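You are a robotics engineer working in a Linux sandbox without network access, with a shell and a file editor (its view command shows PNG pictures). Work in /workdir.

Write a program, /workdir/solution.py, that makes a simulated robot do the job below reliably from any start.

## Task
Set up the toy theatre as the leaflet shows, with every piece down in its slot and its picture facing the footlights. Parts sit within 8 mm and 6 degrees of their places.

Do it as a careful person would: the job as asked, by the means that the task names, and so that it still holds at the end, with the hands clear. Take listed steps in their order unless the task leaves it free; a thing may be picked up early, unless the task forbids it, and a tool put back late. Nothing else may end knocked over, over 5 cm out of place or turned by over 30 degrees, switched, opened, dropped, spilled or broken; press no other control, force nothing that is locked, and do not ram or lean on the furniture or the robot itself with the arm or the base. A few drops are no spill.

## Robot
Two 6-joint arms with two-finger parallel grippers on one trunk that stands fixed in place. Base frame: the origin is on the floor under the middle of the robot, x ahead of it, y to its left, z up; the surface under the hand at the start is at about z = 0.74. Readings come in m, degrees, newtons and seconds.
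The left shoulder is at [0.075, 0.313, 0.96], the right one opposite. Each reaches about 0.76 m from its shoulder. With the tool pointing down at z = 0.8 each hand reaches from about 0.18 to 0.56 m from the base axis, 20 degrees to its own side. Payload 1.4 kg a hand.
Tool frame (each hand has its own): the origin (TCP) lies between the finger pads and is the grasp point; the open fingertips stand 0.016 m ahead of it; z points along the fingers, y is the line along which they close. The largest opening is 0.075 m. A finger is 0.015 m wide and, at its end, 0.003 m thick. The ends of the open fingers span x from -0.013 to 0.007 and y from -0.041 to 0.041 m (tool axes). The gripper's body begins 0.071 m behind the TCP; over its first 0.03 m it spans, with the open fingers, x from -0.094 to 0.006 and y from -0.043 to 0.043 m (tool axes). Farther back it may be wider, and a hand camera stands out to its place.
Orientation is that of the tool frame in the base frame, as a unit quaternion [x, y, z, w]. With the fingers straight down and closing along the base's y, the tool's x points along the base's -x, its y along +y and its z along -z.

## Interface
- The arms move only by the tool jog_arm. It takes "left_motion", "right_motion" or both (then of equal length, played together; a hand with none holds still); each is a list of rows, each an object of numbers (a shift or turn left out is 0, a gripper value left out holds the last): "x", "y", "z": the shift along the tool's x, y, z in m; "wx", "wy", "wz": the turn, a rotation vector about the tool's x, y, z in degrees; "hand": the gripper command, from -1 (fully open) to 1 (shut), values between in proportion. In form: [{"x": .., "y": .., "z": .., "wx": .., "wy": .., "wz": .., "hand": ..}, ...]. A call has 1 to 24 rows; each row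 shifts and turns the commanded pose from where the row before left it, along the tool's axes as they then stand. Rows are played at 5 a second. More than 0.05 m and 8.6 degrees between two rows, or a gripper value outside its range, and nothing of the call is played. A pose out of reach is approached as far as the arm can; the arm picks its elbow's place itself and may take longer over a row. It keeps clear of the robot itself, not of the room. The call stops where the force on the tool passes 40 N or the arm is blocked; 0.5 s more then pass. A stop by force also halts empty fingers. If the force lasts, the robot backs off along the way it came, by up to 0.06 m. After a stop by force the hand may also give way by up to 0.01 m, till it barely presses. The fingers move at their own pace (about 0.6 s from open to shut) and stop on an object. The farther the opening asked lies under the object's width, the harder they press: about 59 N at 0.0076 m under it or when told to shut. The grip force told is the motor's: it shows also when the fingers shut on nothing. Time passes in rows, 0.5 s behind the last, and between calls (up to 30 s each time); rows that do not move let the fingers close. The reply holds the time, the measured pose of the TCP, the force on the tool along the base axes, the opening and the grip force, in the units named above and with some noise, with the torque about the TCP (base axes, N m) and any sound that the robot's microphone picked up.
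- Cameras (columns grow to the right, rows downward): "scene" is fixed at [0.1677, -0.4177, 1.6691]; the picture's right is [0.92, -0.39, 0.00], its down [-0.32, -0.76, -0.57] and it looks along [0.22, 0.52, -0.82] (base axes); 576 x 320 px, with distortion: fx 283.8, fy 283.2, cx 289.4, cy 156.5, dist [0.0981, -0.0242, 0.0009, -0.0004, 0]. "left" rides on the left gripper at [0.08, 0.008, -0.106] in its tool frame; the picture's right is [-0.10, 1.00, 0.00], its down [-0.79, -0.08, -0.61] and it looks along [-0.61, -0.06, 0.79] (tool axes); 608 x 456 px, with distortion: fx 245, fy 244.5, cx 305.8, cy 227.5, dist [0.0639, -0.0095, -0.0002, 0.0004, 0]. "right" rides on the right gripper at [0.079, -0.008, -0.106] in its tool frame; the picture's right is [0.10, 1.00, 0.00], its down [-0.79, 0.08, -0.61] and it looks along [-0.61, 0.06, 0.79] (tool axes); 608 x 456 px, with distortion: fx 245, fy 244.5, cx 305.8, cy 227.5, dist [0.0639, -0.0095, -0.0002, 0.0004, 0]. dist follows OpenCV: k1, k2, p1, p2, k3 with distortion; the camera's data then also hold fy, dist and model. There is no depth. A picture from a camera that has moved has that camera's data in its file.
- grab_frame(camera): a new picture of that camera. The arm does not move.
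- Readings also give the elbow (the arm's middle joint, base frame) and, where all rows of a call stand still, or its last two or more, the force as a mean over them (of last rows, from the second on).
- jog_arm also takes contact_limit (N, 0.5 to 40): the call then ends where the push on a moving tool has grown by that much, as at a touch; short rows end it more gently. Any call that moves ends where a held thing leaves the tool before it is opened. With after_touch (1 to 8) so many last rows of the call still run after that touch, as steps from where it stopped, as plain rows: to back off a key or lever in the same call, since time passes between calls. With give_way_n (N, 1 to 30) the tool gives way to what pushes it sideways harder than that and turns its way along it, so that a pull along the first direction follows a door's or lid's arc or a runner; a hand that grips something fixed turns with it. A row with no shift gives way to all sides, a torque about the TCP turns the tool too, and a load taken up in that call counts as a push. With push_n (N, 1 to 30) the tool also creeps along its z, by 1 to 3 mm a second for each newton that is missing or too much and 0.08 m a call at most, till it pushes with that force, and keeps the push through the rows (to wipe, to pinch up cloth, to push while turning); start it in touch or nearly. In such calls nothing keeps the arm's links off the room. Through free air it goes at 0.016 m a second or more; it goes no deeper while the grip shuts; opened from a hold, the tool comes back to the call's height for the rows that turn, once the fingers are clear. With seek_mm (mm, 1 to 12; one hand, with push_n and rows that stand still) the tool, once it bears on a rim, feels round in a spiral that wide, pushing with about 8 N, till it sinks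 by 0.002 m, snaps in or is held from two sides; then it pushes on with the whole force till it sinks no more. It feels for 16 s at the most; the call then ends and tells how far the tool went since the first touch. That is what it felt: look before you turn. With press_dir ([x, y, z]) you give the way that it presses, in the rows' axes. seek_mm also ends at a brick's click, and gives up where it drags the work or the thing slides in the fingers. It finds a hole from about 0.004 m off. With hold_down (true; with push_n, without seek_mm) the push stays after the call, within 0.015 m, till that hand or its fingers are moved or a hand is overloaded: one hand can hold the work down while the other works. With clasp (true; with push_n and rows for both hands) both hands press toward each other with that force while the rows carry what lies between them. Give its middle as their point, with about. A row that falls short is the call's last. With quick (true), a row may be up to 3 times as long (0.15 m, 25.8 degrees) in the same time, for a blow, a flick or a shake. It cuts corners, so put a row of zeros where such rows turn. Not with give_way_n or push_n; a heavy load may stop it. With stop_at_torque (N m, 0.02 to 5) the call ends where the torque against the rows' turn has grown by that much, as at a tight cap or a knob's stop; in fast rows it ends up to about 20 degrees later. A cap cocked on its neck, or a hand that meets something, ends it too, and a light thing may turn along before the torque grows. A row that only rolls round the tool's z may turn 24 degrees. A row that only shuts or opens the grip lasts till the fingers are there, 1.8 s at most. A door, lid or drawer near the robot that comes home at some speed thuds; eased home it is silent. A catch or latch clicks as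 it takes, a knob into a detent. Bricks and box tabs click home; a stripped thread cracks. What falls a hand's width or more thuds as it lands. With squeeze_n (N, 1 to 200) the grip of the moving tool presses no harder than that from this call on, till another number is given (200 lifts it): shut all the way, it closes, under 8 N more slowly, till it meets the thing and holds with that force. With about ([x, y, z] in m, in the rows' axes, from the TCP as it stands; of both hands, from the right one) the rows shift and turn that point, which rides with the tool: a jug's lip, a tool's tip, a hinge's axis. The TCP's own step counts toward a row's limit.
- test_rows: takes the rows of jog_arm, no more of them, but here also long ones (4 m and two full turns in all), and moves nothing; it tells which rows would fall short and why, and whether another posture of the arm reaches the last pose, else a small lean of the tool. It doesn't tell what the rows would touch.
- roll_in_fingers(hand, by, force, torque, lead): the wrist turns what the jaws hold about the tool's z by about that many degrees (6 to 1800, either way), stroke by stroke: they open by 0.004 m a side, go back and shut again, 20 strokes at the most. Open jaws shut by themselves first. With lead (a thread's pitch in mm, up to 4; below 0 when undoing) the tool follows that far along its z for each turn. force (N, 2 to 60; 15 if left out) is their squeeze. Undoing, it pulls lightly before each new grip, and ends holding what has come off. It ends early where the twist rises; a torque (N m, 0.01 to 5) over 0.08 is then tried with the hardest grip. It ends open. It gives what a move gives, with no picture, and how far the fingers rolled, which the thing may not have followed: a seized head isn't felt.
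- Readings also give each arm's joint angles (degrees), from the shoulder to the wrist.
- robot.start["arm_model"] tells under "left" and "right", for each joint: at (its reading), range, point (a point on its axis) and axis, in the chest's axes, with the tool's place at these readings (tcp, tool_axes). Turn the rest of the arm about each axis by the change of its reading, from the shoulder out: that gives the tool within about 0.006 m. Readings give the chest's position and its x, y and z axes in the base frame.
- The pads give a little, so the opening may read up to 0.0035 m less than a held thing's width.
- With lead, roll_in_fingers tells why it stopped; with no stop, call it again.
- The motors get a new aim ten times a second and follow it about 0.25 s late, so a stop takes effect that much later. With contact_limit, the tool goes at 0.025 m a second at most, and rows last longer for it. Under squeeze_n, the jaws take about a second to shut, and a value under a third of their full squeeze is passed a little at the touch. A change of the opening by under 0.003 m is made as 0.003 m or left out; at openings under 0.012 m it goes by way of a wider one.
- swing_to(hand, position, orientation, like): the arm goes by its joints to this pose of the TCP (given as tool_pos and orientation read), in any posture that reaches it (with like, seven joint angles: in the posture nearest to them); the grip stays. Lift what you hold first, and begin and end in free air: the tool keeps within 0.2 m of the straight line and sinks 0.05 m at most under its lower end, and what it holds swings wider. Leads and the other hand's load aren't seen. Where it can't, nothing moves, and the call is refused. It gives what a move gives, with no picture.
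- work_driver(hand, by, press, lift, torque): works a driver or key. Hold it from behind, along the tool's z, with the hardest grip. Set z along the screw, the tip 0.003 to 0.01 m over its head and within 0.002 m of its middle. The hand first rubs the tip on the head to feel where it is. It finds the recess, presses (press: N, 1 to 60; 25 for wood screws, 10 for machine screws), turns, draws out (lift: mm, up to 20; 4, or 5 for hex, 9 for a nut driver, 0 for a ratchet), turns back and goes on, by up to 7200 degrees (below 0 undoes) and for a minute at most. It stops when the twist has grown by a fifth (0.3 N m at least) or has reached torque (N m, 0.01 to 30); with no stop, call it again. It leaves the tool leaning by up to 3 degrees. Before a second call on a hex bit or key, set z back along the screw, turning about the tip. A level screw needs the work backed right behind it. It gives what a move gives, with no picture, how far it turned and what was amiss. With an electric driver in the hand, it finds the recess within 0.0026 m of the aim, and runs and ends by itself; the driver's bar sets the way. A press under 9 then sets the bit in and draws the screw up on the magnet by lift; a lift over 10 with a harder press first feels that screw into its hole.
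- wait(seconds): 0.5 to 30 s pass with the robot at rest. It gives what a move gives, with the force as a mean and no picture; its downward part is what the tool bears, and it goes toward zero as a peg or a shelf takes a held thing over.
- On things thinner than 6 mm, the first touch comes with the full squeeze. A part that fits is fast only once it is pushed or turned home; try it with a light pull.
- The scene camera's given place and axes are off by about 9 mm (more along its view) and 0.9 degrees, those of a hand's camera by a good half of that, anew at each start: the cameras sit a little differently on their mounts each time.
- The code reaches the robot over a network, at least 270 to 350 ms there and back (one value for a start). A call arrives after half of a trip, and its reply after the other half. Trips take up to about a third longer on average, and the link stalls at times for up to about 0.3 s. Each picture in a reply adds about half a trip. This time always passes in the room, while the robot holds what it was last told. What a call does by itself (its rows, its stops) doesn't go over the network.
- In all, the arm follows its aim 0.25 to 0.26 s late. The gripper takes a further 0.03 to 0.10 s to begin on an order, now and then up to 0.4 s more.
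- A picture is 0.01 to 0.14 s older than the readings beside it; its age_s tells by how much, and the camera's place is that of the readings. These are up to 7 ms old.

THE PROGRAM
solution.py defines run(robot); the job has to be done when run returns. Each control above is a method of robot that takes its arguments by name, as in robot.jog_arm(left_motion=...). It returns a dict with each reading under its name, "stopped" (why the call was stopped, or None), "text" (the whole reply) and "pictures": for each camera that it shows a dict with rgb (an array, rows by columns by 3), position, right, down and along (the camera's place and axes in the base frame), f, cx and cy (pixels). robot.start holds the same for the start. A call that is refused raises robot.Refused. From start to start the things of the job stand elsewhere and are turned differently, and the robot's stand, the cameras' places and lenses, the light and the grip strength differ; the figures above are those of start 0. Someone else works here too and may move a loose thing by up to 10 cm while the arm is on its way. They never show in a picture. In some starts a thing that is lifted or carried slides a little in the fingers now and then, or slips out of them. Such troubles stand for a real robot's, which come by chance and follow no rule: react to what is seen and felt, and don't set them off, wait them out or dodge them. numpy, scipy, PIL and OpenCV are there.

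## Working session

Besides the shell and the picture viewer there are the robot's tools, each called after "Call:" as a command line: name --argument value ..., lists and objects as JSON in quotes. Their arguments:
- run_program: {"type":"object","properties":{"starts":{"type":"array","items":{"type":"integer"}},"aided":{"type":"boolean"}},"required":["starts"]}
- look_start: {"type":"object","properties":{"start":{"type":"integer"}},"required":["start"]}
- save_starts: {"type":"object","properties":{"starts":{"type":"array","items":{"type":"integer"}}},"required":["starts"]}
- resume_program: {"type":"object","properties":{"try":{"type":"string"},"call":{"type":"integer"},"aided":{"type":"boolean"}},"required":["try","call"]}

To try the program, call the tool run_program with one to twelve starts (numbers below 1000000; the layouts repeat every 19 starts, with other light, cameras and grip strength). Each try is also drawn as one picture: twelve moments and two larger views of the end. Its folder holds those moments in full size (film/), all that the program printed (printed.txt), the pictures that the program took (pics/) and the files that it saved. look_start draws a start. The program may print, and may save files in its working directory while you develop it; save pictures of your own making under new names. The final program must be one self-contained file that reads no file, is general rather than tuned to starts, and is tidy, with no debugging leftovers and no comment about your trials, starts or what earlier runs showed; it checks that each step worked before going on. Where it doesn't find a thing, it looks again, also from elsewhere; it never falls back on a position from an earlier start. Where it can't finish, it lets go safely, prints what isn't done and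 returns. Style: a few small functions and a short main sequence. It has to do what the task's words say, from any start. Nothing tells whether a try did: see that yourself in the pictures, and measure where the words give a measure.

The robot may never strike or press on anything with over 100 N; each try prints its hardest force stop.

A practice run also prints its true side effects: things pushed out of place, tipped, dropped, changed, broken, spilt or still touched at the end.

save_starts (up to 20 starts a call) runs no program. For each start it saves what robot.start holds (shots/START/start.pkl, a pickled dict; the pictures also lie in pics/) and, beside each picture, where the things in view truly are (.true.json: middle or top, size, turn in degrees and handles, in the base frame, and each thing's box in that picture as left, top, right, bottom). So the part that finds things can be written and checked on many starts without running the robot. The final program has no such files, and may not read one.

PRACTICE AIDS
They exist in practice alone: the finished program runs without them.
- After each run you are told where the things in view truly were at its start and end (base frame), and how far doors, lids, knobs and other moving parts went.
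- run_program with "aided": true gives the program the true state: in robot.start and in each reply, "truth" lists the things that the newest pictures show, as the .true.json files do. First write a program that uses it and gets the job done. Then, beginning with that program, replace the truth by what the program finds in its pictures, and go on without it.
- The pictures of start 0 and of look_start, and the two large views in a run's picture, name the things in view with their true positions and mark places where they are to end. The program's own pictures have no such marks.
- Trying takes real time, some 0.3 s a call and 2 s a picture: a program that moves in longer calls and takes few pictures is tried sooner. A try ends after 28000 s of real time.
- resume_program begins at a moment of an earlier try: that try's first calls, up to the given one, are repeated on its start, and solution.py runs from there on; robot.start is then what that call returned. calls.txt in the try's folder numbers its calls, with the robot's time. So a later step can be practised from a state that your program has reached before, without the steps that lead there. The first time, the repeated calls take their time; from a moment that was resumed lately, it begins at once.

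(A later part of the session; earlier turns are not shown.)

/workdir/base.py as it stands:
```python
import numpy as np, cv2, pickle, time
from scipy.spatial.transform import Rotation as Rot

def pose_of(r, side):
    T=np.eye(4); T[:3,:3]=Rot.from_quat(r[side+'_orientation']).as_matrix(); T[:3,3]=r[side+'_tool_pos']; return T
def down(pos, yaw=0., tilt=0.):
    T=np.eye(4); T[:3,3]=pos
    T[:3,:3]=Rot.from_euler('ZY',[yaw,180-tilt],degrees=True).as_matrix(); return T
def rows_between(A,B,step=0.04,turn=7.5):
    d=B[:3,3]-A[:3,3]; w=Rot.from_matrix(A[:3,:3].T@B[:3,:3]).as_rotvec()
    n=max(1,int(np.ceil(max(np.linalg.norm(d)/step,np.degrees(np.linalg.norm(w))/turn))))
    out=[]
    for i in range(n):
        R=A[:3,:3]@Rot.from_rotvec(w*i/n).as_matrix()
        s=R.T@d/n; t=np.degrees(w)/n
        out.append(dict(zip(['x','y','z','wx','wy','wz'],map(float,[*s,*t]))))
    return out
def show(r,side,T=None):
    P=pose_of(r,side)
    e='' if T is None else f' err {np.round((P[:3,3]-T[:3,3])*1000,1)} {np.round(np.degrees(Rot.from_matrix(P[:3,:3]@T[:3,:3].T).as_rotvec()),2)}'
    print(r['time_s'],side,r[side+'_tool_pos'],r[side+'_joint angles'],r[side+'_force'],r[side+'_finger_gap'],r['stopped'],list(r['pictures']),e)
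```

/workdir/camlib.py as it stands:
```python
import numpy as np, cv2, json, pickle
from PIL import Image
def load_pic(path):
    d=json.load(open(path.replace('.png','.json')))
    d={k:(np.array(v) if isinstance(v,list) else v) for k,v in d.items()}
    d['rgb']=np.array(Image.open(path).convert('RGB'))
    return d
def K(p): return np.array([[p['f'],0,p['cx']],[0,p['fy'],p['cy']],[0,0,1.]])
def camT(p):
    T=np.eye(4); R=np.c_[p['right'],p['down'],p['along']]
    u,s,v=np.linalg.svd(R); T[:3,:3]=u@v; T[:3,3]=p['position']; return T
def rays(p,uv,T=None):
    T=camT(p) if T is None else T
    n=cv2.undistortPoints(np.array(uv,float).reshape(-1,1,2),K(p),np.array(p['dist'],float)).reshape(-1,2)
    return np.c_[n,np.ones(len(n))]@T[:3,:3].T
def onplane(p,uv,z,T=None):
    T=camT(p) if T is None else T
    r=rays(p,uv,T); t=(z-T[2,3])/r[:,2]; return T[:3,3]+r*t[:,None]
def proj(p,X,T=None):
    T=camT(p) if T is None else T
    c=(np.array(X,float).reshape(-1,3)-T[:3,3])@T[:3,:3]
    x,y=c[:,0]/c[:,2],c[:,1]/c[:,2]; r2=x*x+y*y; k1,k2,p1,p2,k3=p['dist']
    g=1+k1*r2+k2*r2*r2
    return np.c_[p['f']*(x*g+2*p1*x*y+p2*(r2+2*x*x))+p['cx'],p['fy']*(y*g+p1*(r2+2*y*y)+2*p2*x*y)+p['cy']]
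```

```bash
cd /workdir; ls -R runs/003_start9; cat runs/003_start9/calls.txt | cut -c1-250; cut -c1-400 runs/003_start9/printed.txt
```

```text
runs/003_start9:
calls.txt
film
film.png
log.pkl
pics
printed.txt
solution.py

runs/003_start9/film:
00_0s.png
01_0s.png
02_5s.png
03_5s.png
04_11s.png
05_11s.png
06_17s.png
07_17s.png
08_23s.png
09_23s.png
10_25s.png
11_25s.png

runs/003_start9/pics:
000_left.json
000_left.png
000_right.json
000_right.png
000_scene.json
000_scene.png
002_left.json
002_left.png
1 1.3 s jog_arm
2 1.6 s grab_frame
3 4.0 s jog_arm
4 5.4 s jog_arm
5 6.8 s jog_arm
6 8.2 s jog_arm
7 9.7 s jog_arm
8 11.1 s jog_arm
9 12.5 s jog_arm
10 13.7 s jog_arm
11 15.1 s jog_arm
12 16.7 s jog_arm
13 19.3 s jog_arm
14 20.7 s jog_arm
15 22.9 s jog_arm
16 24.3 s jog_arm
17 24.6 s test_rows
['Refused', 'start']
1.3 left [0.2988, 0.3777, 1.0322] [-15.2, 5.8, 0.0, 86.6, 87.8, 90.3, -15.2] [-1.6, -0.1, -1.8] 0.0749 None []  err [-101.2  277.7  -47.8] [ 0.23  0.23 -0.11]
time_s: 1.3
left_tool_pos: [0.2988, 0.3777, 1.0322]
left_orientation: [0.001, 1.0, 0.002, -0.002]
left_force: [-1.6, -0.1, -1.8]
left_moment: [0.0, -0.02, 0.02]
left_finger_gap: 0.0749
left_finger_force: 0.0
left_joint angles: [-15.2, 5.8, 0.0, 86.6, 87.8, 90.3, -15.2]
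left_elbow: [0.1049, 0.312, 1.223]
left hand out of reach, approached as far as the arm can: row 3 (row 3: joint 4 at its end (1 is at the shoulder); short by 0.038 m and 0.0 degrees)
right_tool_pos: [0.2507, -0.4782, 1.025]
right_orientation: [0.001, 1.0, -0.005, -0.001]
right_force: [-0.6, 0.2, 0.4]
right_moment: [-0.02, 0.02, -0.01]
right_finger_gap: 0.0749
right_finger_force: 0.1
right_joint angles: [-36.9, 5.5, 0.0, 88.6, 85.7, 90.6, -36.8]
right_elbow: [0.0961, -0.3273, 1.2231]
left joints allow a turn about the tool's z of: [100.0, -140.0]
chest position: [0.0001, 0.0, 0.9599]
chest axes: [[1.0, 0.0, 0.0], [0.0, 1.0, 0.0], [0.0, 0.0, 1.0]]
dict_keys(['stopped', 'text', 'time_s', 'left_tool_pos', 'left_orientation', 'left_force', 'left_moment', 'left_finger_gap', 'left_finger_force', 'left_joint angles', 'left_elbow', 'left hand out of reach, approached as far as the arm can', 'right_tool_pos', 'right_orientation', 'right_force', 'right_moment', 'right_finger_gap', 'right_finger_force', 'right_joint angles', 'right_elbow', "left join
taken dict_keys(['stopped', 'text', 'taken', 'truth', 'pictures'])
4.0 left [0.3993, 0.3788, 1.0333] [-16.7, -12.7, 0.0, 112.3, 36.8, 79.0, -12.5] [3.7, 1.0, 1.7] 0.0749 None []  err [-100.7  278.8  -46.7] [0.83 0.23 0.1 ]
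5.4 left [0.4961, 0.3784, 1.0139] [-12.9, 4.0, 0.0, 104.4, 22.4, 80.5, -8.7] [-5.2, -0.3, -2.1] 0.0749 None []  err [-103.9  278.4  -46.1] [ 0.41  0.1  -0.06]
6.8 left [0.5009, 0.2797, 0.9915] [3.8, 1.3, 0.0, 115.5, 8.8, 93.5, 1.7] [3.3, 0.8, 0.3] 0.0749 None []  err [-99.1 279.7 -48.5] [0.61 0.59 0.06]
8.2 left [0.5193, 0.1793, 0.955] [18.0, 15.8, 0.0, 101.4, 18.2, 102.6, 12.5] [-6.7, 3.2, -2.3] 0.0749 None []  err [-100.7  279.3  -45. ] [-0.02 -1.01 -0.26]
9.7 left [0.5225, 0.2632, 0.9244] [4.5, 19.9, 0.0, 99.1, 23.7, 90.7, 3.1] [-3.4, -3.4, 0.2] 0.0749 None []  err [-97.5 263.2 -35.6] [-1.33 -2.34 -1.5 ]
11.1 left [0.5349, 0.3824, 0.932] [-12.4, 22.3, 0.0, 94.9, 24.1, 79.7, -11.2] [-3.3, -4.4, 1.3] 0.0749 None []  err [-85.1 262.4 -28. ] [-0.95 -4.77 -2.7 ]
12.5 left [0.453, 0.3497, 0.9029] [-7.7, 16.0, 0.0, 105.0, 33.9, 86.8, -7.1] [5.2, 1.3, -0.3] 0.0749 None []  err [-97.  279.7 -47.1] [ 0.14 -0.29 -0.09]
13.7 left [0.4337, 0.349, 0.8407] [-8.0, 17.4, 0.0, 119.0, 17.7, 86.8, -7.2] [-0.3, 0.2, 3.1] 0.0749 None []  err [-96.3 279.  -39.3] [ 0.2  -1.13  0.16]
15.1 left [0.3493, 0.348, 0.8318] [-10.2, 3.2, 0.0, 138.4, 14.2, 86.3, -9.1] [4.3, 0.1, -0.9] 0.0749 None []  err [-100.7  278.   -48.2] [0.37 0.51 0.43]
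16.7 left [0.2973, 0.3483, 0.9499] [-12.8, -19.5, 0.0, 128.2, 47.2, 85.2, -11.4] [-1.8, -1.9, -2.6] 0.0749 None []  err [-102.7  278.3  -50.1] [0.37 0.51 0.43]
19.3 left [0.2481, 0.6769, 0.9572] [-73.0, 22.7, 0.0, 85.4, 57.3, 52.2, -67.8] [0.0, -6.6, -2.1] 0.0749 None []  err [-101.9  276.9  -42.8] [ 0.57 -0.13  0.45]
20.7 left [0.2199, 0.68, 0.8589] [-80.8, 28.3, 0.0, 103.9, 36.0, 41.2, -75.8] [0.5, -3.0, 1.0] 0.0749 None []  err [-100.1  280.   -41.1] [1.08 0.1  0.12]
22.9 right [0.3513, -0.2504, 1.0208] [12.5, -20.7, 0.0, 118.3, 43.3, 97.6, 9.7] [2.3, 0.1, 2.0] 0.0749 None []  err [ 1.3 -0.4  0.8] [0.28 0.23 0.23]
24.3 right [0.3514, -0.2501, 0.9228] [14.3, -26.0, 0.0, 149.8, 6.8, 100.7, 9.7] [0.1, -0.8, 2.3] 0.0749 None []  err [ 1.4 -0.1  2.8] [ 0.51 -0.31 -0.01]
{'stopped': None, 'text': 'every row is in reach', 'every row is in reach': '', 'truth': [{'name': 'theatre stage', 'centre': [0.444, 0.063, 0.764], 'size': [0.28, 0.235, 0.048], 'yaw': -88.0, 'tilt': 0, 'foot_top_z': [0.74, 0.788]}, {'name': 'blue wave cutout', 'centre': [0.377, 0.461, 0.786], 'size': [0.116, 0.005, 0.072], 'yaw': -62.0, 'tilt': 0, 'foot_top_z': [0.75, 0.822]}, {'name': 'ship cut
```

View /workdir/runs/003_start9/film.png

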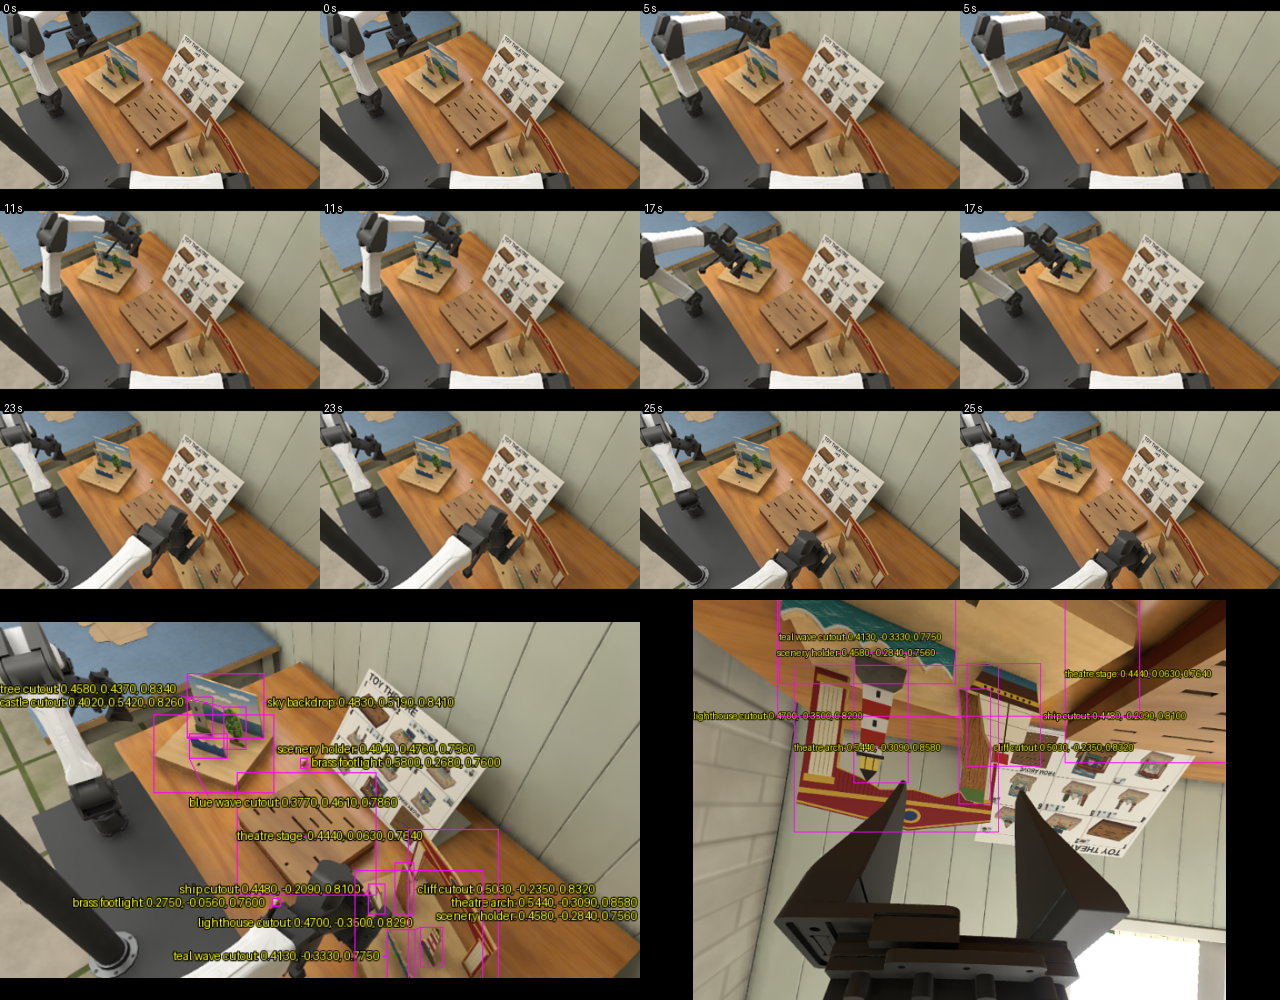

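```bash
cd /workdir; cat >> base.py <<'E'

class Kin:
    def __init__(s, start, side):
        m=start['arm_model'][side]; k=[0,1,3,4,5,6]
        s.at=np.array(m['at'])[k]; s.lim=np.array(m['range'])[k]
        s.pt=np.array(m['point'])[k]; s.ax=np.array(m['axis'])[k]; s.ax/=np.linalg.norm(s.ax,axis=1)[:,None]
        s.T0=np.eye(4); s.T0[:3,:3]=Rot.from_matrix(np.array(m['tool_axes']).T).as_matrix(); s.T0[:3,3]=m['tcp']
        s.C=np.eye(4); s.C[:3,:3]=Rot.from_matrix(np.array(start['chest axes']).T).as_matrix(); s.C[:3,3]=start['chest position']
    def fk(s,q,jac=False):
        T=s.C.copy(); A=[];P=[]
        for a,p,d in zip(s.ax,s.pt,np.radians(np.array(q)-s.at)):
            A.append(T[:3,:3]@a); P.append(T[:3,:3]@p+T[:3,3])
            E=np.eye(4); E[:3,:3]=cv2.Rodrigues(a*d)[0]; E[:3,3]=p-E[:3,:3]@p; T=T@E
        T=T@s.T0
        if not jac: return T
        A=np.array(A);P=np.array(P)
        return T,np.r_[np.cross(A,T[:3,3]-P).T,A.T],P
    def ik(s,T,q=None):
        q=np.array([0,10,90,60,90,0.]) if q is None else np.array(q,float)
        for _ in range(40):
            F,J,_p=s.fk(q,True)
            e=np.r_[T[:3,3]-F[:3,3],cv2.Rodrigues(T[:3,:3]@F[:3,:3].T)[0].ravel()]
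            if np.abs(e).max()<1e-5: break
            d=np.degrees(np.linalg.solve(J.T@J+1e-5*np.eye(6),J.T@e))
            q+=d*min(1,25/np.abs(d).max())
        else: return q,-99.
        return q,float(np.minimum(q-s.lim[:,0],s.lim[:,1]-q).min())
def joints(r,side): return np.array(r[side+'_joint angles'])[[0,1,3,4,5,6]]
E
python3 - <<'E'
from base import *
st=pickle.load(open('shots/9/start.pkl','rb')); log=pickle.load(open('runs/003_start9/log.pkl','rb'))
k=Kin(st,'left')
for r in log:
    if 'left_tool_pos' in r:
        T=k.fk(joints(r,'left')); P=pose_of(r,'left'); print(np.round((T-P)[:3,3]*1000,1), np.round(np.degrees(Rot.from_matrix(T[:3,:3]@P[:3,:3].T).as_rotvec()),2))
print(log[0]["left joints allow a turn about the tool's z of"])
for yaw in (0,-90,90):
  for tilt in (0,15,30):
    print('yaw',yaw,'tilt',tilt)
    for y in (0.5,0.3,0.1,-0.1):
        row=[]
        for x in (0.2,0.25,0.3,0.35,0.4,0.45,0.5,0.55,0.6,0.65):
            ok=[z for z in np.arange(0.74,1.2,0.02) if k.ik(down([x,y,z],yaw,tilt))[1]>1]
            row.append(f'{min(ok):.2f}-{max(ok):.2f}' if ok else '    -    ')
        print('  ',y,' '.join(row))
E
```

```text
[-0.2  0.1 -0.1] [0.01 0.03 0.13]
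[-0.2 -0.3 -0.3] [-0.    0.07  0.05]
[-0.2  0.2 -0.2] [0.05 0.02 0.14]
[ 0.1  0.  -0.1] [ 0.04 -0.07 -0.  ]
[-0.1  0.   0.4] [-0.01  0.01 -0.05]
[-0.   0.2 -0.4] [-0.02  0.06 -0.06]
[-0.2  0.3 -0.1] [-0.05 -0.05  0.01]
[ 0.  -0.3 -0.2] [-0.01 -0.01  0.02]
[ 0.2 -0.1 -0.3] [ 0.09  0.03 -0.01]
[-0.4  0.2 -0.2] [ 0.01  0.01 -0.02]
[-0.2  0.3  0. ] [-0.04 -0.07  0.03]
[-0.1  0.   0.1] [-0.02  0.01 -0.06]
[-0.3 -0.1  0. ] [-0.06  0.06 -0.  ]
[-0.1 -0.1  0.1] [ 0.02 -0.05  0.01]
[-0.1  0.1  0.2] [ 0.09 -0.05 -0.06]
[100.0, -140.0]
yaw 0 tilt 0
   0.5 0.74-1.02 0.74-1.02 0.74-1.00 0.74-1.00 0.74-0.96 0.74-0.92 0.74-0.82     -         -         -    
   0.3 0.74-1.00 0.74-1.02 0.74-1.02 0.74-1.02 0.74-1.00 0.74-0.96 0.74-0.90 0.74-0.76     -         -    
   0.1 0.74-1.02 0.74-1.02 0.74-1.00 0.74-1.00 0.74-0.96 0.74-0.92 0.74-0.82     -         -         -    
   -0.1 0.74-0.96 0.74-0.94 0.74-0.90 0.74-0.84     -         -         -         -         -         -    
yaw 0 tilt 15
   0.5 0.74-1.06 0.74-1.06 0.74-1.06 0.74-1.06 0.74-1.04 0.74-1.02 0.74-0.96 0.74-0.86     -         -    
   0.3 0.74-1.04 0.74-1.06 0.74-1.08 0.74-1.08 0.74-1.06 0.74-1.04 0.74-1.02 0.74-0.96 0.74-0.84     -    
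   0.1 0.74-1.06 0.74-1.06 0.74-1.06 0.74-1.06 0.74-1.04 0.74-1.02 0.74-0.96 0.74-0.86     -         -    
   -0.1 0.74-0.98 0.74-0.98 0.74-0.96 0.74-0.92 0.74-0.86     -         -         -         -         -    
yaw 0 tilt 30
   0.5 0.74-1.08 0.74-1.10 0.74-1.12 0.74-1.12 0.74-1.12 0.74-1.10 0.74-1.06 0.74-1.00 0.74-0.92     -    
   0.3 0.82-1.10 0.76-1.12 0.74-1.14 0.74-1.14 0.74-1.14 0.74-1.14 0.74-1.10 0.74-1.06 0.74-1.00 0.74-0.88
   0.1 0.74-1.08 0.74-1.10 0.74-1.12 0.74-1.12 0.74-1.12 0.74-1.10 0.74-1.06 0.74-1.00 0.74-0.92     -    
   -0.1 0.74-1.02 0.74-1.02 0.74-1.02 0.74-1.00 0.74-0.96 0.74-0.90 0.74-0.76     -         -         -    
yaw -90 tilt 0
   0.5     -         -         -         -     0.74-1.00 0.74-0.98 0.74-0.94 0.74-0.86     -         -    
   0.3 0.74-1.00 0.74-1.02 0.74-1.02 0.74-1.02 0.74-1.00 0.74-0.98 0.74-0.96 0.74-0.90     -         -    
   0.1 0.74-1.02 0.74-1.02 0.74-1.00 0.74-1.00 0.74-0.98 0.74-0.94 0.74-0.88     -         -         -    
   -0.1 0.74-0.94 0.74-0.90 0.74-0.88 0.74-0.78     -         -         -         -         -         -    
yaw -90 tilt 15
   0.5     -         -         -         -         -         -     0.74-0.86     -         -         -    
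   0.3 0.74-0.98 0.74-1.00 0.74-1.02 0.74-1.02 0.74-1.00 0.74-0.98 0.74-0.96 0.74-0.90     -         -    
   0.1 0.74-1.06 0.74-1.06 0.74-1.06 0.74-1.04 0.74-1.02 0.74-0.98 0.74-0.94 0.74-0.82     -         -    
   -0.1 0.74-1.02 0.74-1.00 0.74-0.98 0.74-0.94 0.74-0.86     -         -         -         -         -    
yaw -90 tilt 30
   0.5     -         -         -         -         -         -         -         -         -         -    
   0.3 0.74-0.96 0.74-0.98 0.74-1.00 0.74-1.00 0.74-1.00 0.74-0.98 0.74-0.94 0.74-0.88     -         -    
   0.1 0.74-1.12 0.74-1.10 0.74-1.10 0.74-1.08 0.74-1.06 0.74-1.02 0.74-0.98 0.74-0.90     -         -    
   -0.1 0.74-1.10 0.74-1.08 0.74-1.06 0.74-1.04 0.74-0.98 0.74-0.90     -         -         -         -    
yaw 90 tilt 0
   0.5 0.74-1.02 0.74-1.02 0.74-1.00 0.74-1.00 0.74-0.98 0.74-0.94 0.74-0.88     -         -         -    
   0.3 0.74-1.00 0.74-1.02 0.74-1.02 0.74-1.02 0.74-1.00 0.74-0.98 0.74-0.96 0.74-0.90     -         -    
   0.1     -         -         -         -     0.74-1.00 0.74-0.98 0.74-0.94 0.74-0.86     -         -    
   -0.1     -         -         -         -         -         -         -         -         -         -    
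yaw 90 tilt 15
   0.5 0.74-1.06 0.74-1.06 0.74-1.06 0.74-1.04 0.74-1.02 0.74-0.98 0.74-0.94 0.74-0.82     -         -    
   0.3 0.74-0.98 0.74-1.00 0.74-1.02 0.74-1.02 0.74-1.00 0.74-0.98 0.74-0.96 0.74-0.90     -         -    
   0.1     -         -         -         -         -         -     0.74-0.86     -         -         -    
   -0.1     -         -         -         -         -         -         -         -         -         -    
yaw 90 tilt 30
   0.5 0.74-1.12 0.74-1.10 0.74-1.10 0.74-1.08 0.74-1.06 0.74-1.02 0.74-0.98 0.74-0.90     -         -    
   0.3 0.74-0.96 0.74-0.98 0.74-1.00 0.74-1.00 0.74-1.00 0.74-0.98 0.74-0.94 0.74-0.88     -         -    
   0.1     -         -         -         -         -         -         -         -         -         -    
   -0.1     -         -         -         -         -         -         -         -         -         -    
```

```bash
cd /workdir; python3 - <<'E'
from camlib import *
p=load_pic('shots/13/pics/000_scene.png')
Image.fromarray(p['rgb']).resize((1728,960),Image.BICUBIC).save('tmp/a.png')
E
```

```text
(no output)
```

View /workdir/tmp/a.png

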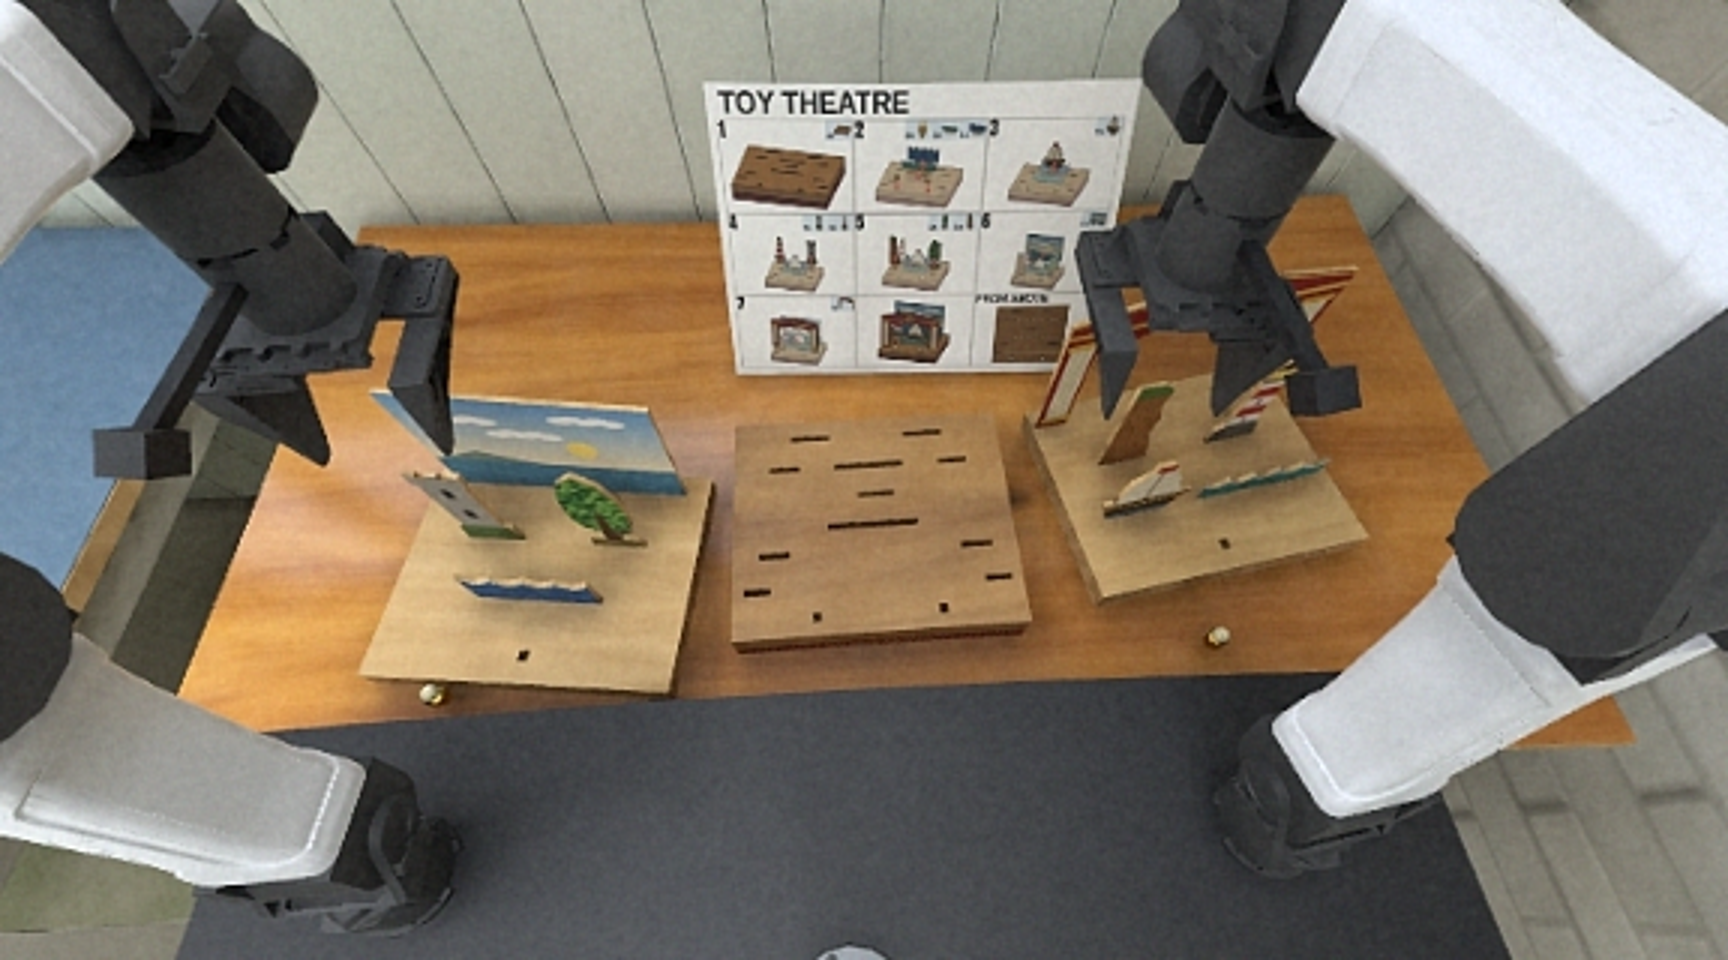

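```bash
cd /workdir; cat > explore1.py <<'E'
def look_pose(side,cam,yaw,pitch):
    """tool pose with the camera at cam, the upper picture half looking 'pitch' from the vertical"""
    T=down([0,0,0],yaw,pitch-20)
    T[:3,3]=np.array(cam)-T[:3,:3]@np.array([0.08,0.008 if side=='left' else -0.008,-0.106]); return T
VIEWS=[('left',[0.25,0.2,1.12],-20,45),
('left',[0.30,0.05,1.10],-15,45),
('left',[0.42,0.03,1.12],-10,68),
('left',[0.50,0.03,1.08],-5,70),
('left',[0.50,-0.08,1.08],-10,70),
('left',[0.47,-0.08,0.98],-10,62),
('left',[0.47,0.03,0.98],-5,62),
('left',[0.46,0.02,0.91],-5,62),
('left',[0.44,-0.09,0.91],-10,62),
('left',[0.40,-0.03,1.0],-10,30),
('left',[0.33,-0.03,0.98],-10,20),
('left',[0.27,-0.03,0.94],-10,20),
('left',[0.25,0.1,1.12],-10,35),
('left',[0.22,0.29,1.10],0,35),
('left',[0.20,0.29,1.0],0,45),
('right',[0.25,-0.35,1.12],10,45),
('right',[0.22,-0.38,1.02],10,50),
('right',[0.25,-0.30,1.12],20,50),
('right',[0.40,-0.18,1.13],10,60),
('right',[0.50,-0.18,1.08],5,70),
('right',[0.47,-0.16,0.98],5,62),
('right',[0.46,-0.15,0.92],5,62),
('right',[0.40,-0.15,1.10],5,55),
]
def run(robot):
    log=[]
    cmd={s:pose_of(robot.start,s) for s in ('left','right')}
    def go(s,T,**kw):
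        rows=rows_between(cmd[s],T)
        for i in range(0,len(rows),24):
            r=robot.jog_arm(**{s+'_motion':rows[i:i+24]},**kw)
        cmd[s]=T; show(r,s,T); 
        if 'out of reach' in r['text']: print('OUT'); cmd[s]=pose_of(r,s)
        r['pictures']=robot.grab_frame(camera=s)['pictures']; log.append(r); return r
    for s,c,y,p in VIEWS: go(s,look_pose(s,c,y,p))
    pickle.dump(log,open('log.pkl','wb'))
E
cat base.py explore1.py > solution.py; python3 - <<'E'
from solution import *
st=pickle.load(open('shots/13/start.pkl','rb'))
for s,c,y,p in VIEWS:
    T=look_pose(s,c,y,p); q,m=Kin(st,s).ik(T); print(s,c,np.round(T[:3,3],3),np.round(q),round(m))
E
```

```text
left [0.25, 0.2, 1.12] [0.357 0.152 1.058] [27.  2. 86. 68. 93.  6.] 20
left [0.3, 0.05, 1.1] [0.411 0.012 1.038] [ 41.  33.  49.  75. 101.  24.] 13
left [0.42, 0.03, 1.12] [ 5.490e-01 -1.000e-03  1.109e+00] [ 36.  56.   2.  77. 109.  18.] -99
left [0.5, 0.03, 1.08] [0.631 0.01  1.073] [ 31.  66.  -4.  71. 109.  17.] -99
left [0.5, -0.08, 1.08] [ 0.629 -0.111  1.073] [ 40.  67.   1.  66. 112.  20.] -99
left [0.47, -0.08, 0.98] [ 0.597 -0.111  0.955] [ 41.  70.  12.  60. 110.  24.] -99
left [0.47, 0.03, 0.98] [0.599 0.011 0.955] [ 31.  66.  16.  60. 107.  20.] -99
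left [0.46, 0.02, 0.91] [0.589 0.001 0.885] [ 33.  56.  50.  35. 108.  22.] 48
left [0.44, -0.09, 0.91] [ 0.567 -0.121  0.885] [ 43.  69.  27.  47. 112.  26.] -99
left [0.4, -0.03, 1.0] [ 0.494 -0.055  0.91 ] [39. 72. 10. 89. 95. 28.] -99
left [0.33, -0.03, 0.98] [ 0.407 -0.052  0.874] [43. 70. 21. 89. 90. 33.] -99
left [0.27, -0.03, 0.94] [ 0.347 -0.052  0.834] [47. 56. 56. 69. 90. 37.] 19
left [0.25, 0.1, 1.12] [0.352 0.074 1.038] [38. 20. 67. 80. 97. 27.] 8
left [0.22, 0.29, 1.1] [0.325 0.282 1.018] [  4.  -5. 100.  70.  91.   4.] 18
left [0.2, 0.29, 1.0] [0.317 0.282 0.938] [  5. -16. 129.  42.  92.   4.] 46
right [0.25, -0.35, 1.12] [ 0.364 -0.322  1.058] [ -6.  -4.  91.  68.  83. -14.] 20
right [0.22, -0.38, 1.02] [ 0.339 -0.351  0.968] [-14. -14. 122.  45.  78. -21.] 43
right [0.25, -0.3, 1.12] [ 0.362 -0.251  1.068] [  7.  -8.  93.  65.  84. -11.] 23
right [0.4, -0.18, 1.13] [ 0.526 -0.15   1.1  ] [19. 29. 45. 66. 96.  7.] 22
right [0.5, -0.18, 1.08] [ 0.631 -0.16   1.073] [15. 47. 28. 56. 98.  7.] 26
right [0.47, -0.16, 0.98] [ 0.599 -0.141  0.955] [18. 39. 66. 34. 99. 10.] 54
right [0.46, -0.15, 0.92] [ 0.589 -0.131  0.895] [ 20.  39.  79.  21. 100.  11.] 67
right [0.4, -0.15, 1.1] [ 0.525 -0.131  1.059] [ 22.  34.  46.  66. 100.  14.] 22
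```

```bash
cd /workdir; python3 - <<'E'
s=open('explore1.py').read()
a=s.index('VIEWS=');b=s.index('def run')
s=s[:a]+'''VIEWS=[('left',[0.25,0.2,1.12],-20,45),
('left',[0.26,0.05,1.10],-20,45),
('left',[0.27,0.0,0.97],-30,28),
('left',[0.27,-0.03,0.94],-10,20),
('left',[0.24,0.0,1.0],-20,30),
('left',[0.25,0.1,1.12],-10,38),
('left',[0.22,0.29,1.10],0,35),
('left',[0.20,0.29,1.05],0,45),
('right',[0.25,-0.35,1.12],10,45),
('right',[0.22,-0.38,1.05],10,50),
('right',[0.25,-0.30,1.12],20,50),
('right',[0.40,-0.18,1.13],10,60),
('right',[0.50,-0.18,1.09],5,75),
('right',[0.49,-0.08,1.09],10,75),
('right',[0.48,-0.02,1.07],20,78),
('right',[0.47,-0.02,0.98],15,68),
('right',[0.47,-0.10,0.98],5,65),
('right',[0.47,-0.16,0.98],5,62),
('right',[0.45,-0.15,0.92],0,62),
('right',[0.45,-0.07,0.92],5,62),
('right',[0.36,-0.08,1.0],20,35),
('right',[0.33,-0.08,0.96],10,20),
('right',[0.36,-0.12,1.10],5,55),
]
'''+s[b:]
open('explore1.py','w').write(s)
E
cat base.py explore1.py > solution.py; python3 - <<'E'
from solution import *
st=pickle.load(open('shots/13/start.pkl','rb'))
for s,c,y,p in VIEWS:
    T=look_pose(s,c,y,p); q,m=Kin(st,s).ik(T); print(s,c,np.round(T[:3,3],3),np.round(q),round(m))
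E
```

```text
left [0.25, 0.2, 1.12] [0.357 0.152 1.058] [27.  2. 86. 68. 93.  6.] 20
left [0.26, 0.05, 1.1] [0.367 0.002 1.038] [ 46.  25.  61.  71. 101.  24.] 17
left [0.27, 0.0, 0.97] [ 0.347 -0.054  0.876] [50. 47. 61. 64. 93. 20.] 24
left [0.27, -0.03, 0.94] [ 0.347 -0.052  0.834] [47. 56. 56. 69. 90. 37.] 19
left [0.24, 0.0, 1.0] [ 0.329 -0.041  0.91 ] [51. 38. 69. 65. 95. 30.] 23
left [0.25, 0.1, 1.12] [0.356 0.073 1.044] [38. 18. 68. 78. 98. 27.] 10
left [0.22, 0.29, 1.1] [0.325 0.282 1.018] [  4.  -5. 100.  70.  91.   4.] 18
left [0.2, 0.29, 1.05] [0.317 0.282 0.988] [  5. -17. 118.  54.  92.   4.] 34
right [0.25, -0.35, 1.12] [ 0.364 -0.322  1.058] [ -6.  -4.  91.  68.  83. -14.] 20
right [0.22, -0.38, 1.05] [ 0.339 -0.351  0.998] [-14. -14. 115.  52.  78. -21.] 36
right [0.25, -0.3, 1.12] [ 0.362 -0.251  1.068] [  7.  -8.  93.  65.  84. -11.] 23
right [0.4, -0.18, 1.13] [ 0.526 -0.15   1.1  ] [19. 29. 45. 66. 96.  7.] 22
right [0.5, -0.18, 1.09] [ 0.632 -0.16   1.095] [16. 40. 38. 47. 99.  6.] 36
right [0.49, -0.08, 1.09] [ 0.619 -0.049  1.095] [ 27.  66. -11.  71. 104.  10.] -99
right [0.48, -0.02, 1.07] [0.602 0.033 1.082] [ 34.  58.  11.  53. 102.   8.] -99
right [0.47, -0.02, 0.98] [0.596 0.022 0.969] [ 34.  54.  38.  41. 104.  13.] 36
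right [0.47, -0.1, 0.98] [ 0.6   -0.081  0.962] [ 25.  43.  59.  35. 104.  14.] 53
right [0.47, -0.16, 0.98] [ 0.599 -0.141  0.955] [18. 39. 66. 34. 99. 10.] 54
right [0.45, -0.15, 0.92] [ 0.58  -0.142  0.895] [ 20.  37.  82.  21. 103.  15.] 67
right [0.45, -0.07, 0.92] [ 0.579 -0.051  0.895] [ 29.  45.  68.  27. 106.  18.] 61
right [0.36, -0.08, 1.0] [ 0.456 -0.037  0.918] [34. 44. 57. 65. 94. 13.] 23
right [0.33, -0.08, 0.96] [ 0.407 -0.058  0.854] [33. 48. 66. 66. 90. 23.] 22
right [0.36, -0.12, 1.1] [ 0.485 -0.101  1.059] [ 28.  26.  58.  63. 103.  19.] 25
```

```bash
cd /workdir; sed -i "s/\[0.49,-0.08,1.09\],10,75/[0.46,-0.08,1.08],10,78/; s/\[0.48,-0.02,1.07\],20,78/[0.45,-0.02,1.06],20,78/" explore1.py; cat base.py explore1.py > solution.py; python3 - <<'E'
from solution import *
st=pickle.load(open('shots/13/start.pkl','rb'))
print([round(Kin(st,s).ik(look_pose(s,c,y,p))[1]) for s,c,y,p in VIEWS])
E
```

```text
[20, 17, 24, 19, 23, 10, 18, 34, 20, 36, 23, 22, 36, 47, 42, 36, 53, 54, 67, 61, 23, 22, 25]
```

Call:
run_program --starts '[13]' --aided true

```text
start 13: the program ran to its end; ended at 50 s after 46 calls; force stops 0; side effects: none; picture: runs/004_start13/film.png
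truly, at the start (base frame, m): theatre stage middle [0.347, -0.036, 0.764], turned -89.0 degrees; blue wave cutout middle [0.285, 0.284, 0.786], turned -97.0 degrees; ship cutout middle [0.349, -0.308, 0.81], turned -79.0 degrees; teal wave cutout middle [0.373, -0.434, 0.775], turned -79.0 degrees; lighthouse cutout middle [0.432, -0.423, 0.829], turned -79.0 degrees; castle cutout middle [0.352, 0.336, 0.826], turned -97.0 degrees; tree cutout middle [0.337, 0.217, 0.834], turned -97.0 degrees; cliff cutout middle [0.409, -0.305, 0.832], turned -79.0 degrees; sky backdrop middle [0.404, 0.269, 0.841], turned -97.0 degrees; theatre arch middle [0.48, -0.353, 0.858], turned -79.0 degrees; brass footlight middle [0.203, 0.364, 0.76], turned 157.0 degrees; brass footlight middle [0.217, -0.355, 0.76], turned 63.0 degrees; scenery holder middle [0.315, 0.28, 0.756], turned -97.0 degrees; scenery holder middle [0.391, -0.37, 0.756], turned -79.0 degrees; leaflet middle [0.651, -0.099, 0.873], turned -92.0 degrees
truly, at the end (base frame, m): theatre stage middle [0.347, -0.036, 0.764], turned -89.0 degrees; blue wave cutout middle [0.285, 0.284, 0.786], turned -97.0 degrees; ship cutout middle [0.349, -0.308, 0.81], turned -79.0 degrees; teal wave cutout middle [0.373, -0.434, 0.775], turned -79.0 degrees; castle cutout middle [0.352, 0.336, 0.826], turned -97.0 degrees; tree cutout middle [0.337, 0.217, 0.834], turned -97.0 degrees; cliff cutout middle [0.409, -0.305, 0.832], turned -79.0 degrees; sky backdrop middle [0.404, 0.269, 0.841], turned -97.0 degrees; theatre arch middle [0.48, -0.353, 0.858], turned -79.0 degrees; brass footlight middle [0.203, 0.364, 0.76], turned 157.0 degrees; brass footlight middle [0.217, -0.355, 0.76], turned 63.0 degrees; scenery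 holder middle [0.315, 0.28, 0.756], turned -97.0 degrees; leaflet middle [0.651, -0.099, 0.873], turned -92.0 degrees; scenery holder middle [0.391, -0.37, 0.756], turned -79.0 degrees
[]  err [-0.2  0.5 -0.5] [0.15 0.41 0.6 ]
17.3 left [0.3173, 0.2804, 0.9871] [4.8, -16.2, 0.0, 117.6, 54.1, 92.0, 4.7] [3.3, -1.8, 3.4] 0.0751 None []  err [-0.  -1.6 -0.6] [-0.07  0.4   0.34]
19.7 right [0.3643, -0.3218, 1.0569] [-5.6, -3.2, 0.0, 90.6, 68.9, 83.5, -14.0] [-0.2, 1.0, -1.0] 0.0751 None []  err [ 0.2 -0.  -0.8] [ 0.13  0.56 -0.21]
21.6 right [0.3393, -0.3482, 1.0013] [-13.3, -13.8, 0.0, 113.7, 52.7, 78.7, -20.7] [5.3, -0.7, 2.4] 0.0751 None []  err [0.3 2.7 3.1] [-0.01  0.45  0.11]
23.9 right [0.3604, -0.2489, 1.0677] [7.7, -8.4, 0.0, 94.6, 63.7, 83.6, -10.5] [-3.1, -1.3, -3.3] 0.0751 None []  err [-1.8  1.8 -0.5] [ 0.35 -0.55 -0.02]
26.3 right [0.5259, -0.1532, 1.1017] [18.7, 27.8, 0.0, 47.8, 63.9, 95.3, 6.3] [-7.6, -3.4, -5.7] 0.0751 None []  err [-0.2 -3.6  1.5] [ 0.18 -0.79  0.43]
28.2 right [0.6283, -0.1599, 1.0973] [15.7, 38.6, 0.0, 40.7, 45.8, 98.1, 6.1] [-8.8, -2.0, -5.4] 0.0751 None []  err [-3.2  0.6  2.6] [ 0.48 -0.21  0.55]
30.2 right [0.59, -0.0508, 1.0804] [28.9, 36.2, 0.0, 49.5, 39.3, 105.9, 10.0] [3.0, 1.7, 1.4] 0.0751 None []  err [  1.1  -1.6 -11.3] [-0.91  1.34  0.19]
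32.3 right [0.5742, 0.0313, 1.0788] [35.8, 41.9, 0.0, 41.9, 38.6, 103.4, 8.9] [-0.3, -1.3, -0.7] 0.0751 None []  err [ 2.6 -1.5  7.1] [ 0.75 -0.46 -0.28]
34.3 right [0.5947, 0.0254, 0.9745] [34.0, 53.9, 0.0, 37.8, 41.2, 103.5, 12.8] [-8.4, -6.0, -2.5] 0.0751 None []  err [-1.   3.4  6. ] [ 0.49 -0.41  0.41]
36.4 right [0.5983, -0.079, 0.9552] [25.2, 43.2, 0.0, 58.8, 35.8, 103.8, 14.2] [9.3, 3.4, 1.8] 0.0751 None []  err [-2.   1.6 -6.4] [-0.47  0.99  0.53]
38.2 right [0.5972, -0.1382, 0.9502] [18.7, 39.1, 0.0, 65.7, 34.9, 99.1, 10.3] [7.3, 2.1, 1.2] 0.0751 None []  err [-2.   2.5 -4.6] [-0.33  0.83 -0.08]
40.0 right [0.58, -0.1425, 0.8875] [19.5, 38.0, 0.0, 81.5, 21.4, 102.6, 14.5] [2.9, 0.4, -0.6] 0.0751 None []  err [-0.4 -0.5 -7.3] [-0.27  1.29  0.39]
41.9 right [0.5788, -0.0486, 0.8982] [28.9, 44.7, 0.0, 68.3, 27.0, 105.3, 18.1] [-8.6, -4.6, -0.6] 0.0751 None []  err [-0.4  2.1  3.4] [ 0.54 -0.36  0.36]
44.4 right [0.4597, -0.0371, 0.9229] [33.3, 44.5, 0.0, 55.1, 65.2, 93.5, 13.4] [-8.4, -5.8, -2.3] 0.0751 None []  err [ 4.  -0.4  4.6] [ 0.44 -0.54 -0.57]
46.5 right [0.411, -0.0548, 0.8604] [32.8, 47.3, 0.0, 65.1, 66.4, 90.2, 22.3] [0.5, -0.1, 1.7] 0.0751 None []  err [3.6 3.4 6.4] [ 0.56 -1.1   0.55]
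49.1 right [0.4864, -0.1001, 1.0511] [27.7, 27.3, 0.0, 57.4, 63.4, 102.2, 18.8] [-4.7, -2.3, -3.5] 0.0751 None []  err [ 1.2  0.9 -8. ] [-0.07  1.1   0.41]
```

```bash
cd /workdir; cat > mont.py <<'E'
import sys,glob
from PIL import Image,ImageDraw
def mont(files,out,cols=3,scale=1.0,rot=False,crop=None):
    ims=[Image.open(f).convert('RGB') for f in files]
    if crop: ims=[m.crop(crop) for m in ims]
    w=int(max(m.width for m in ims)*scale);h=int(max(m.height for m in ims)*scale)
    W=Image.new('RGB',(w*cols,h*((len(ims)+cols-1)//cols)))
    for i,(m,f) in enumerate(zip(ims,files)):
        if rot: m=m.rotate(180)
        m=m.resize((int(m.width*scale),int(m.height*scale)),Image.BICUBIC); ImageDraw.Draw(m).text((3,3),f.split('/')[-1],fill=(255,0,255))
        W.paste(m,((i%cols)*w,(i//cols)*h))
    W.save(out)
E
python3 - <<'E'
from mont import *
fs=sorted(glob.glob('runs/004_start13/pics/0*.png'))[3:]
print([f.split('/')[-1] for f in fs])
mont(fs[:11],'tmp/a.png',4,0.7,True); mont(fs[11:],'tmp/b.png',4,0.7,True)
E
```

```text
['002_left.png', '004_left.png', '007_left.png', '009_left.png', '011_left.png', '014_left.png', '016_left.png', '018_left.png', '021_right.png', '023_right.png', '026_right.png', '028_right.png', '030_right.png', '033_right.png', '035_right.png', '037_right.png', '040_right.png', '042_right.png', '044_right.png', '047_right.png', '049_right.png', '051_right.png', '054_right.png']
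```

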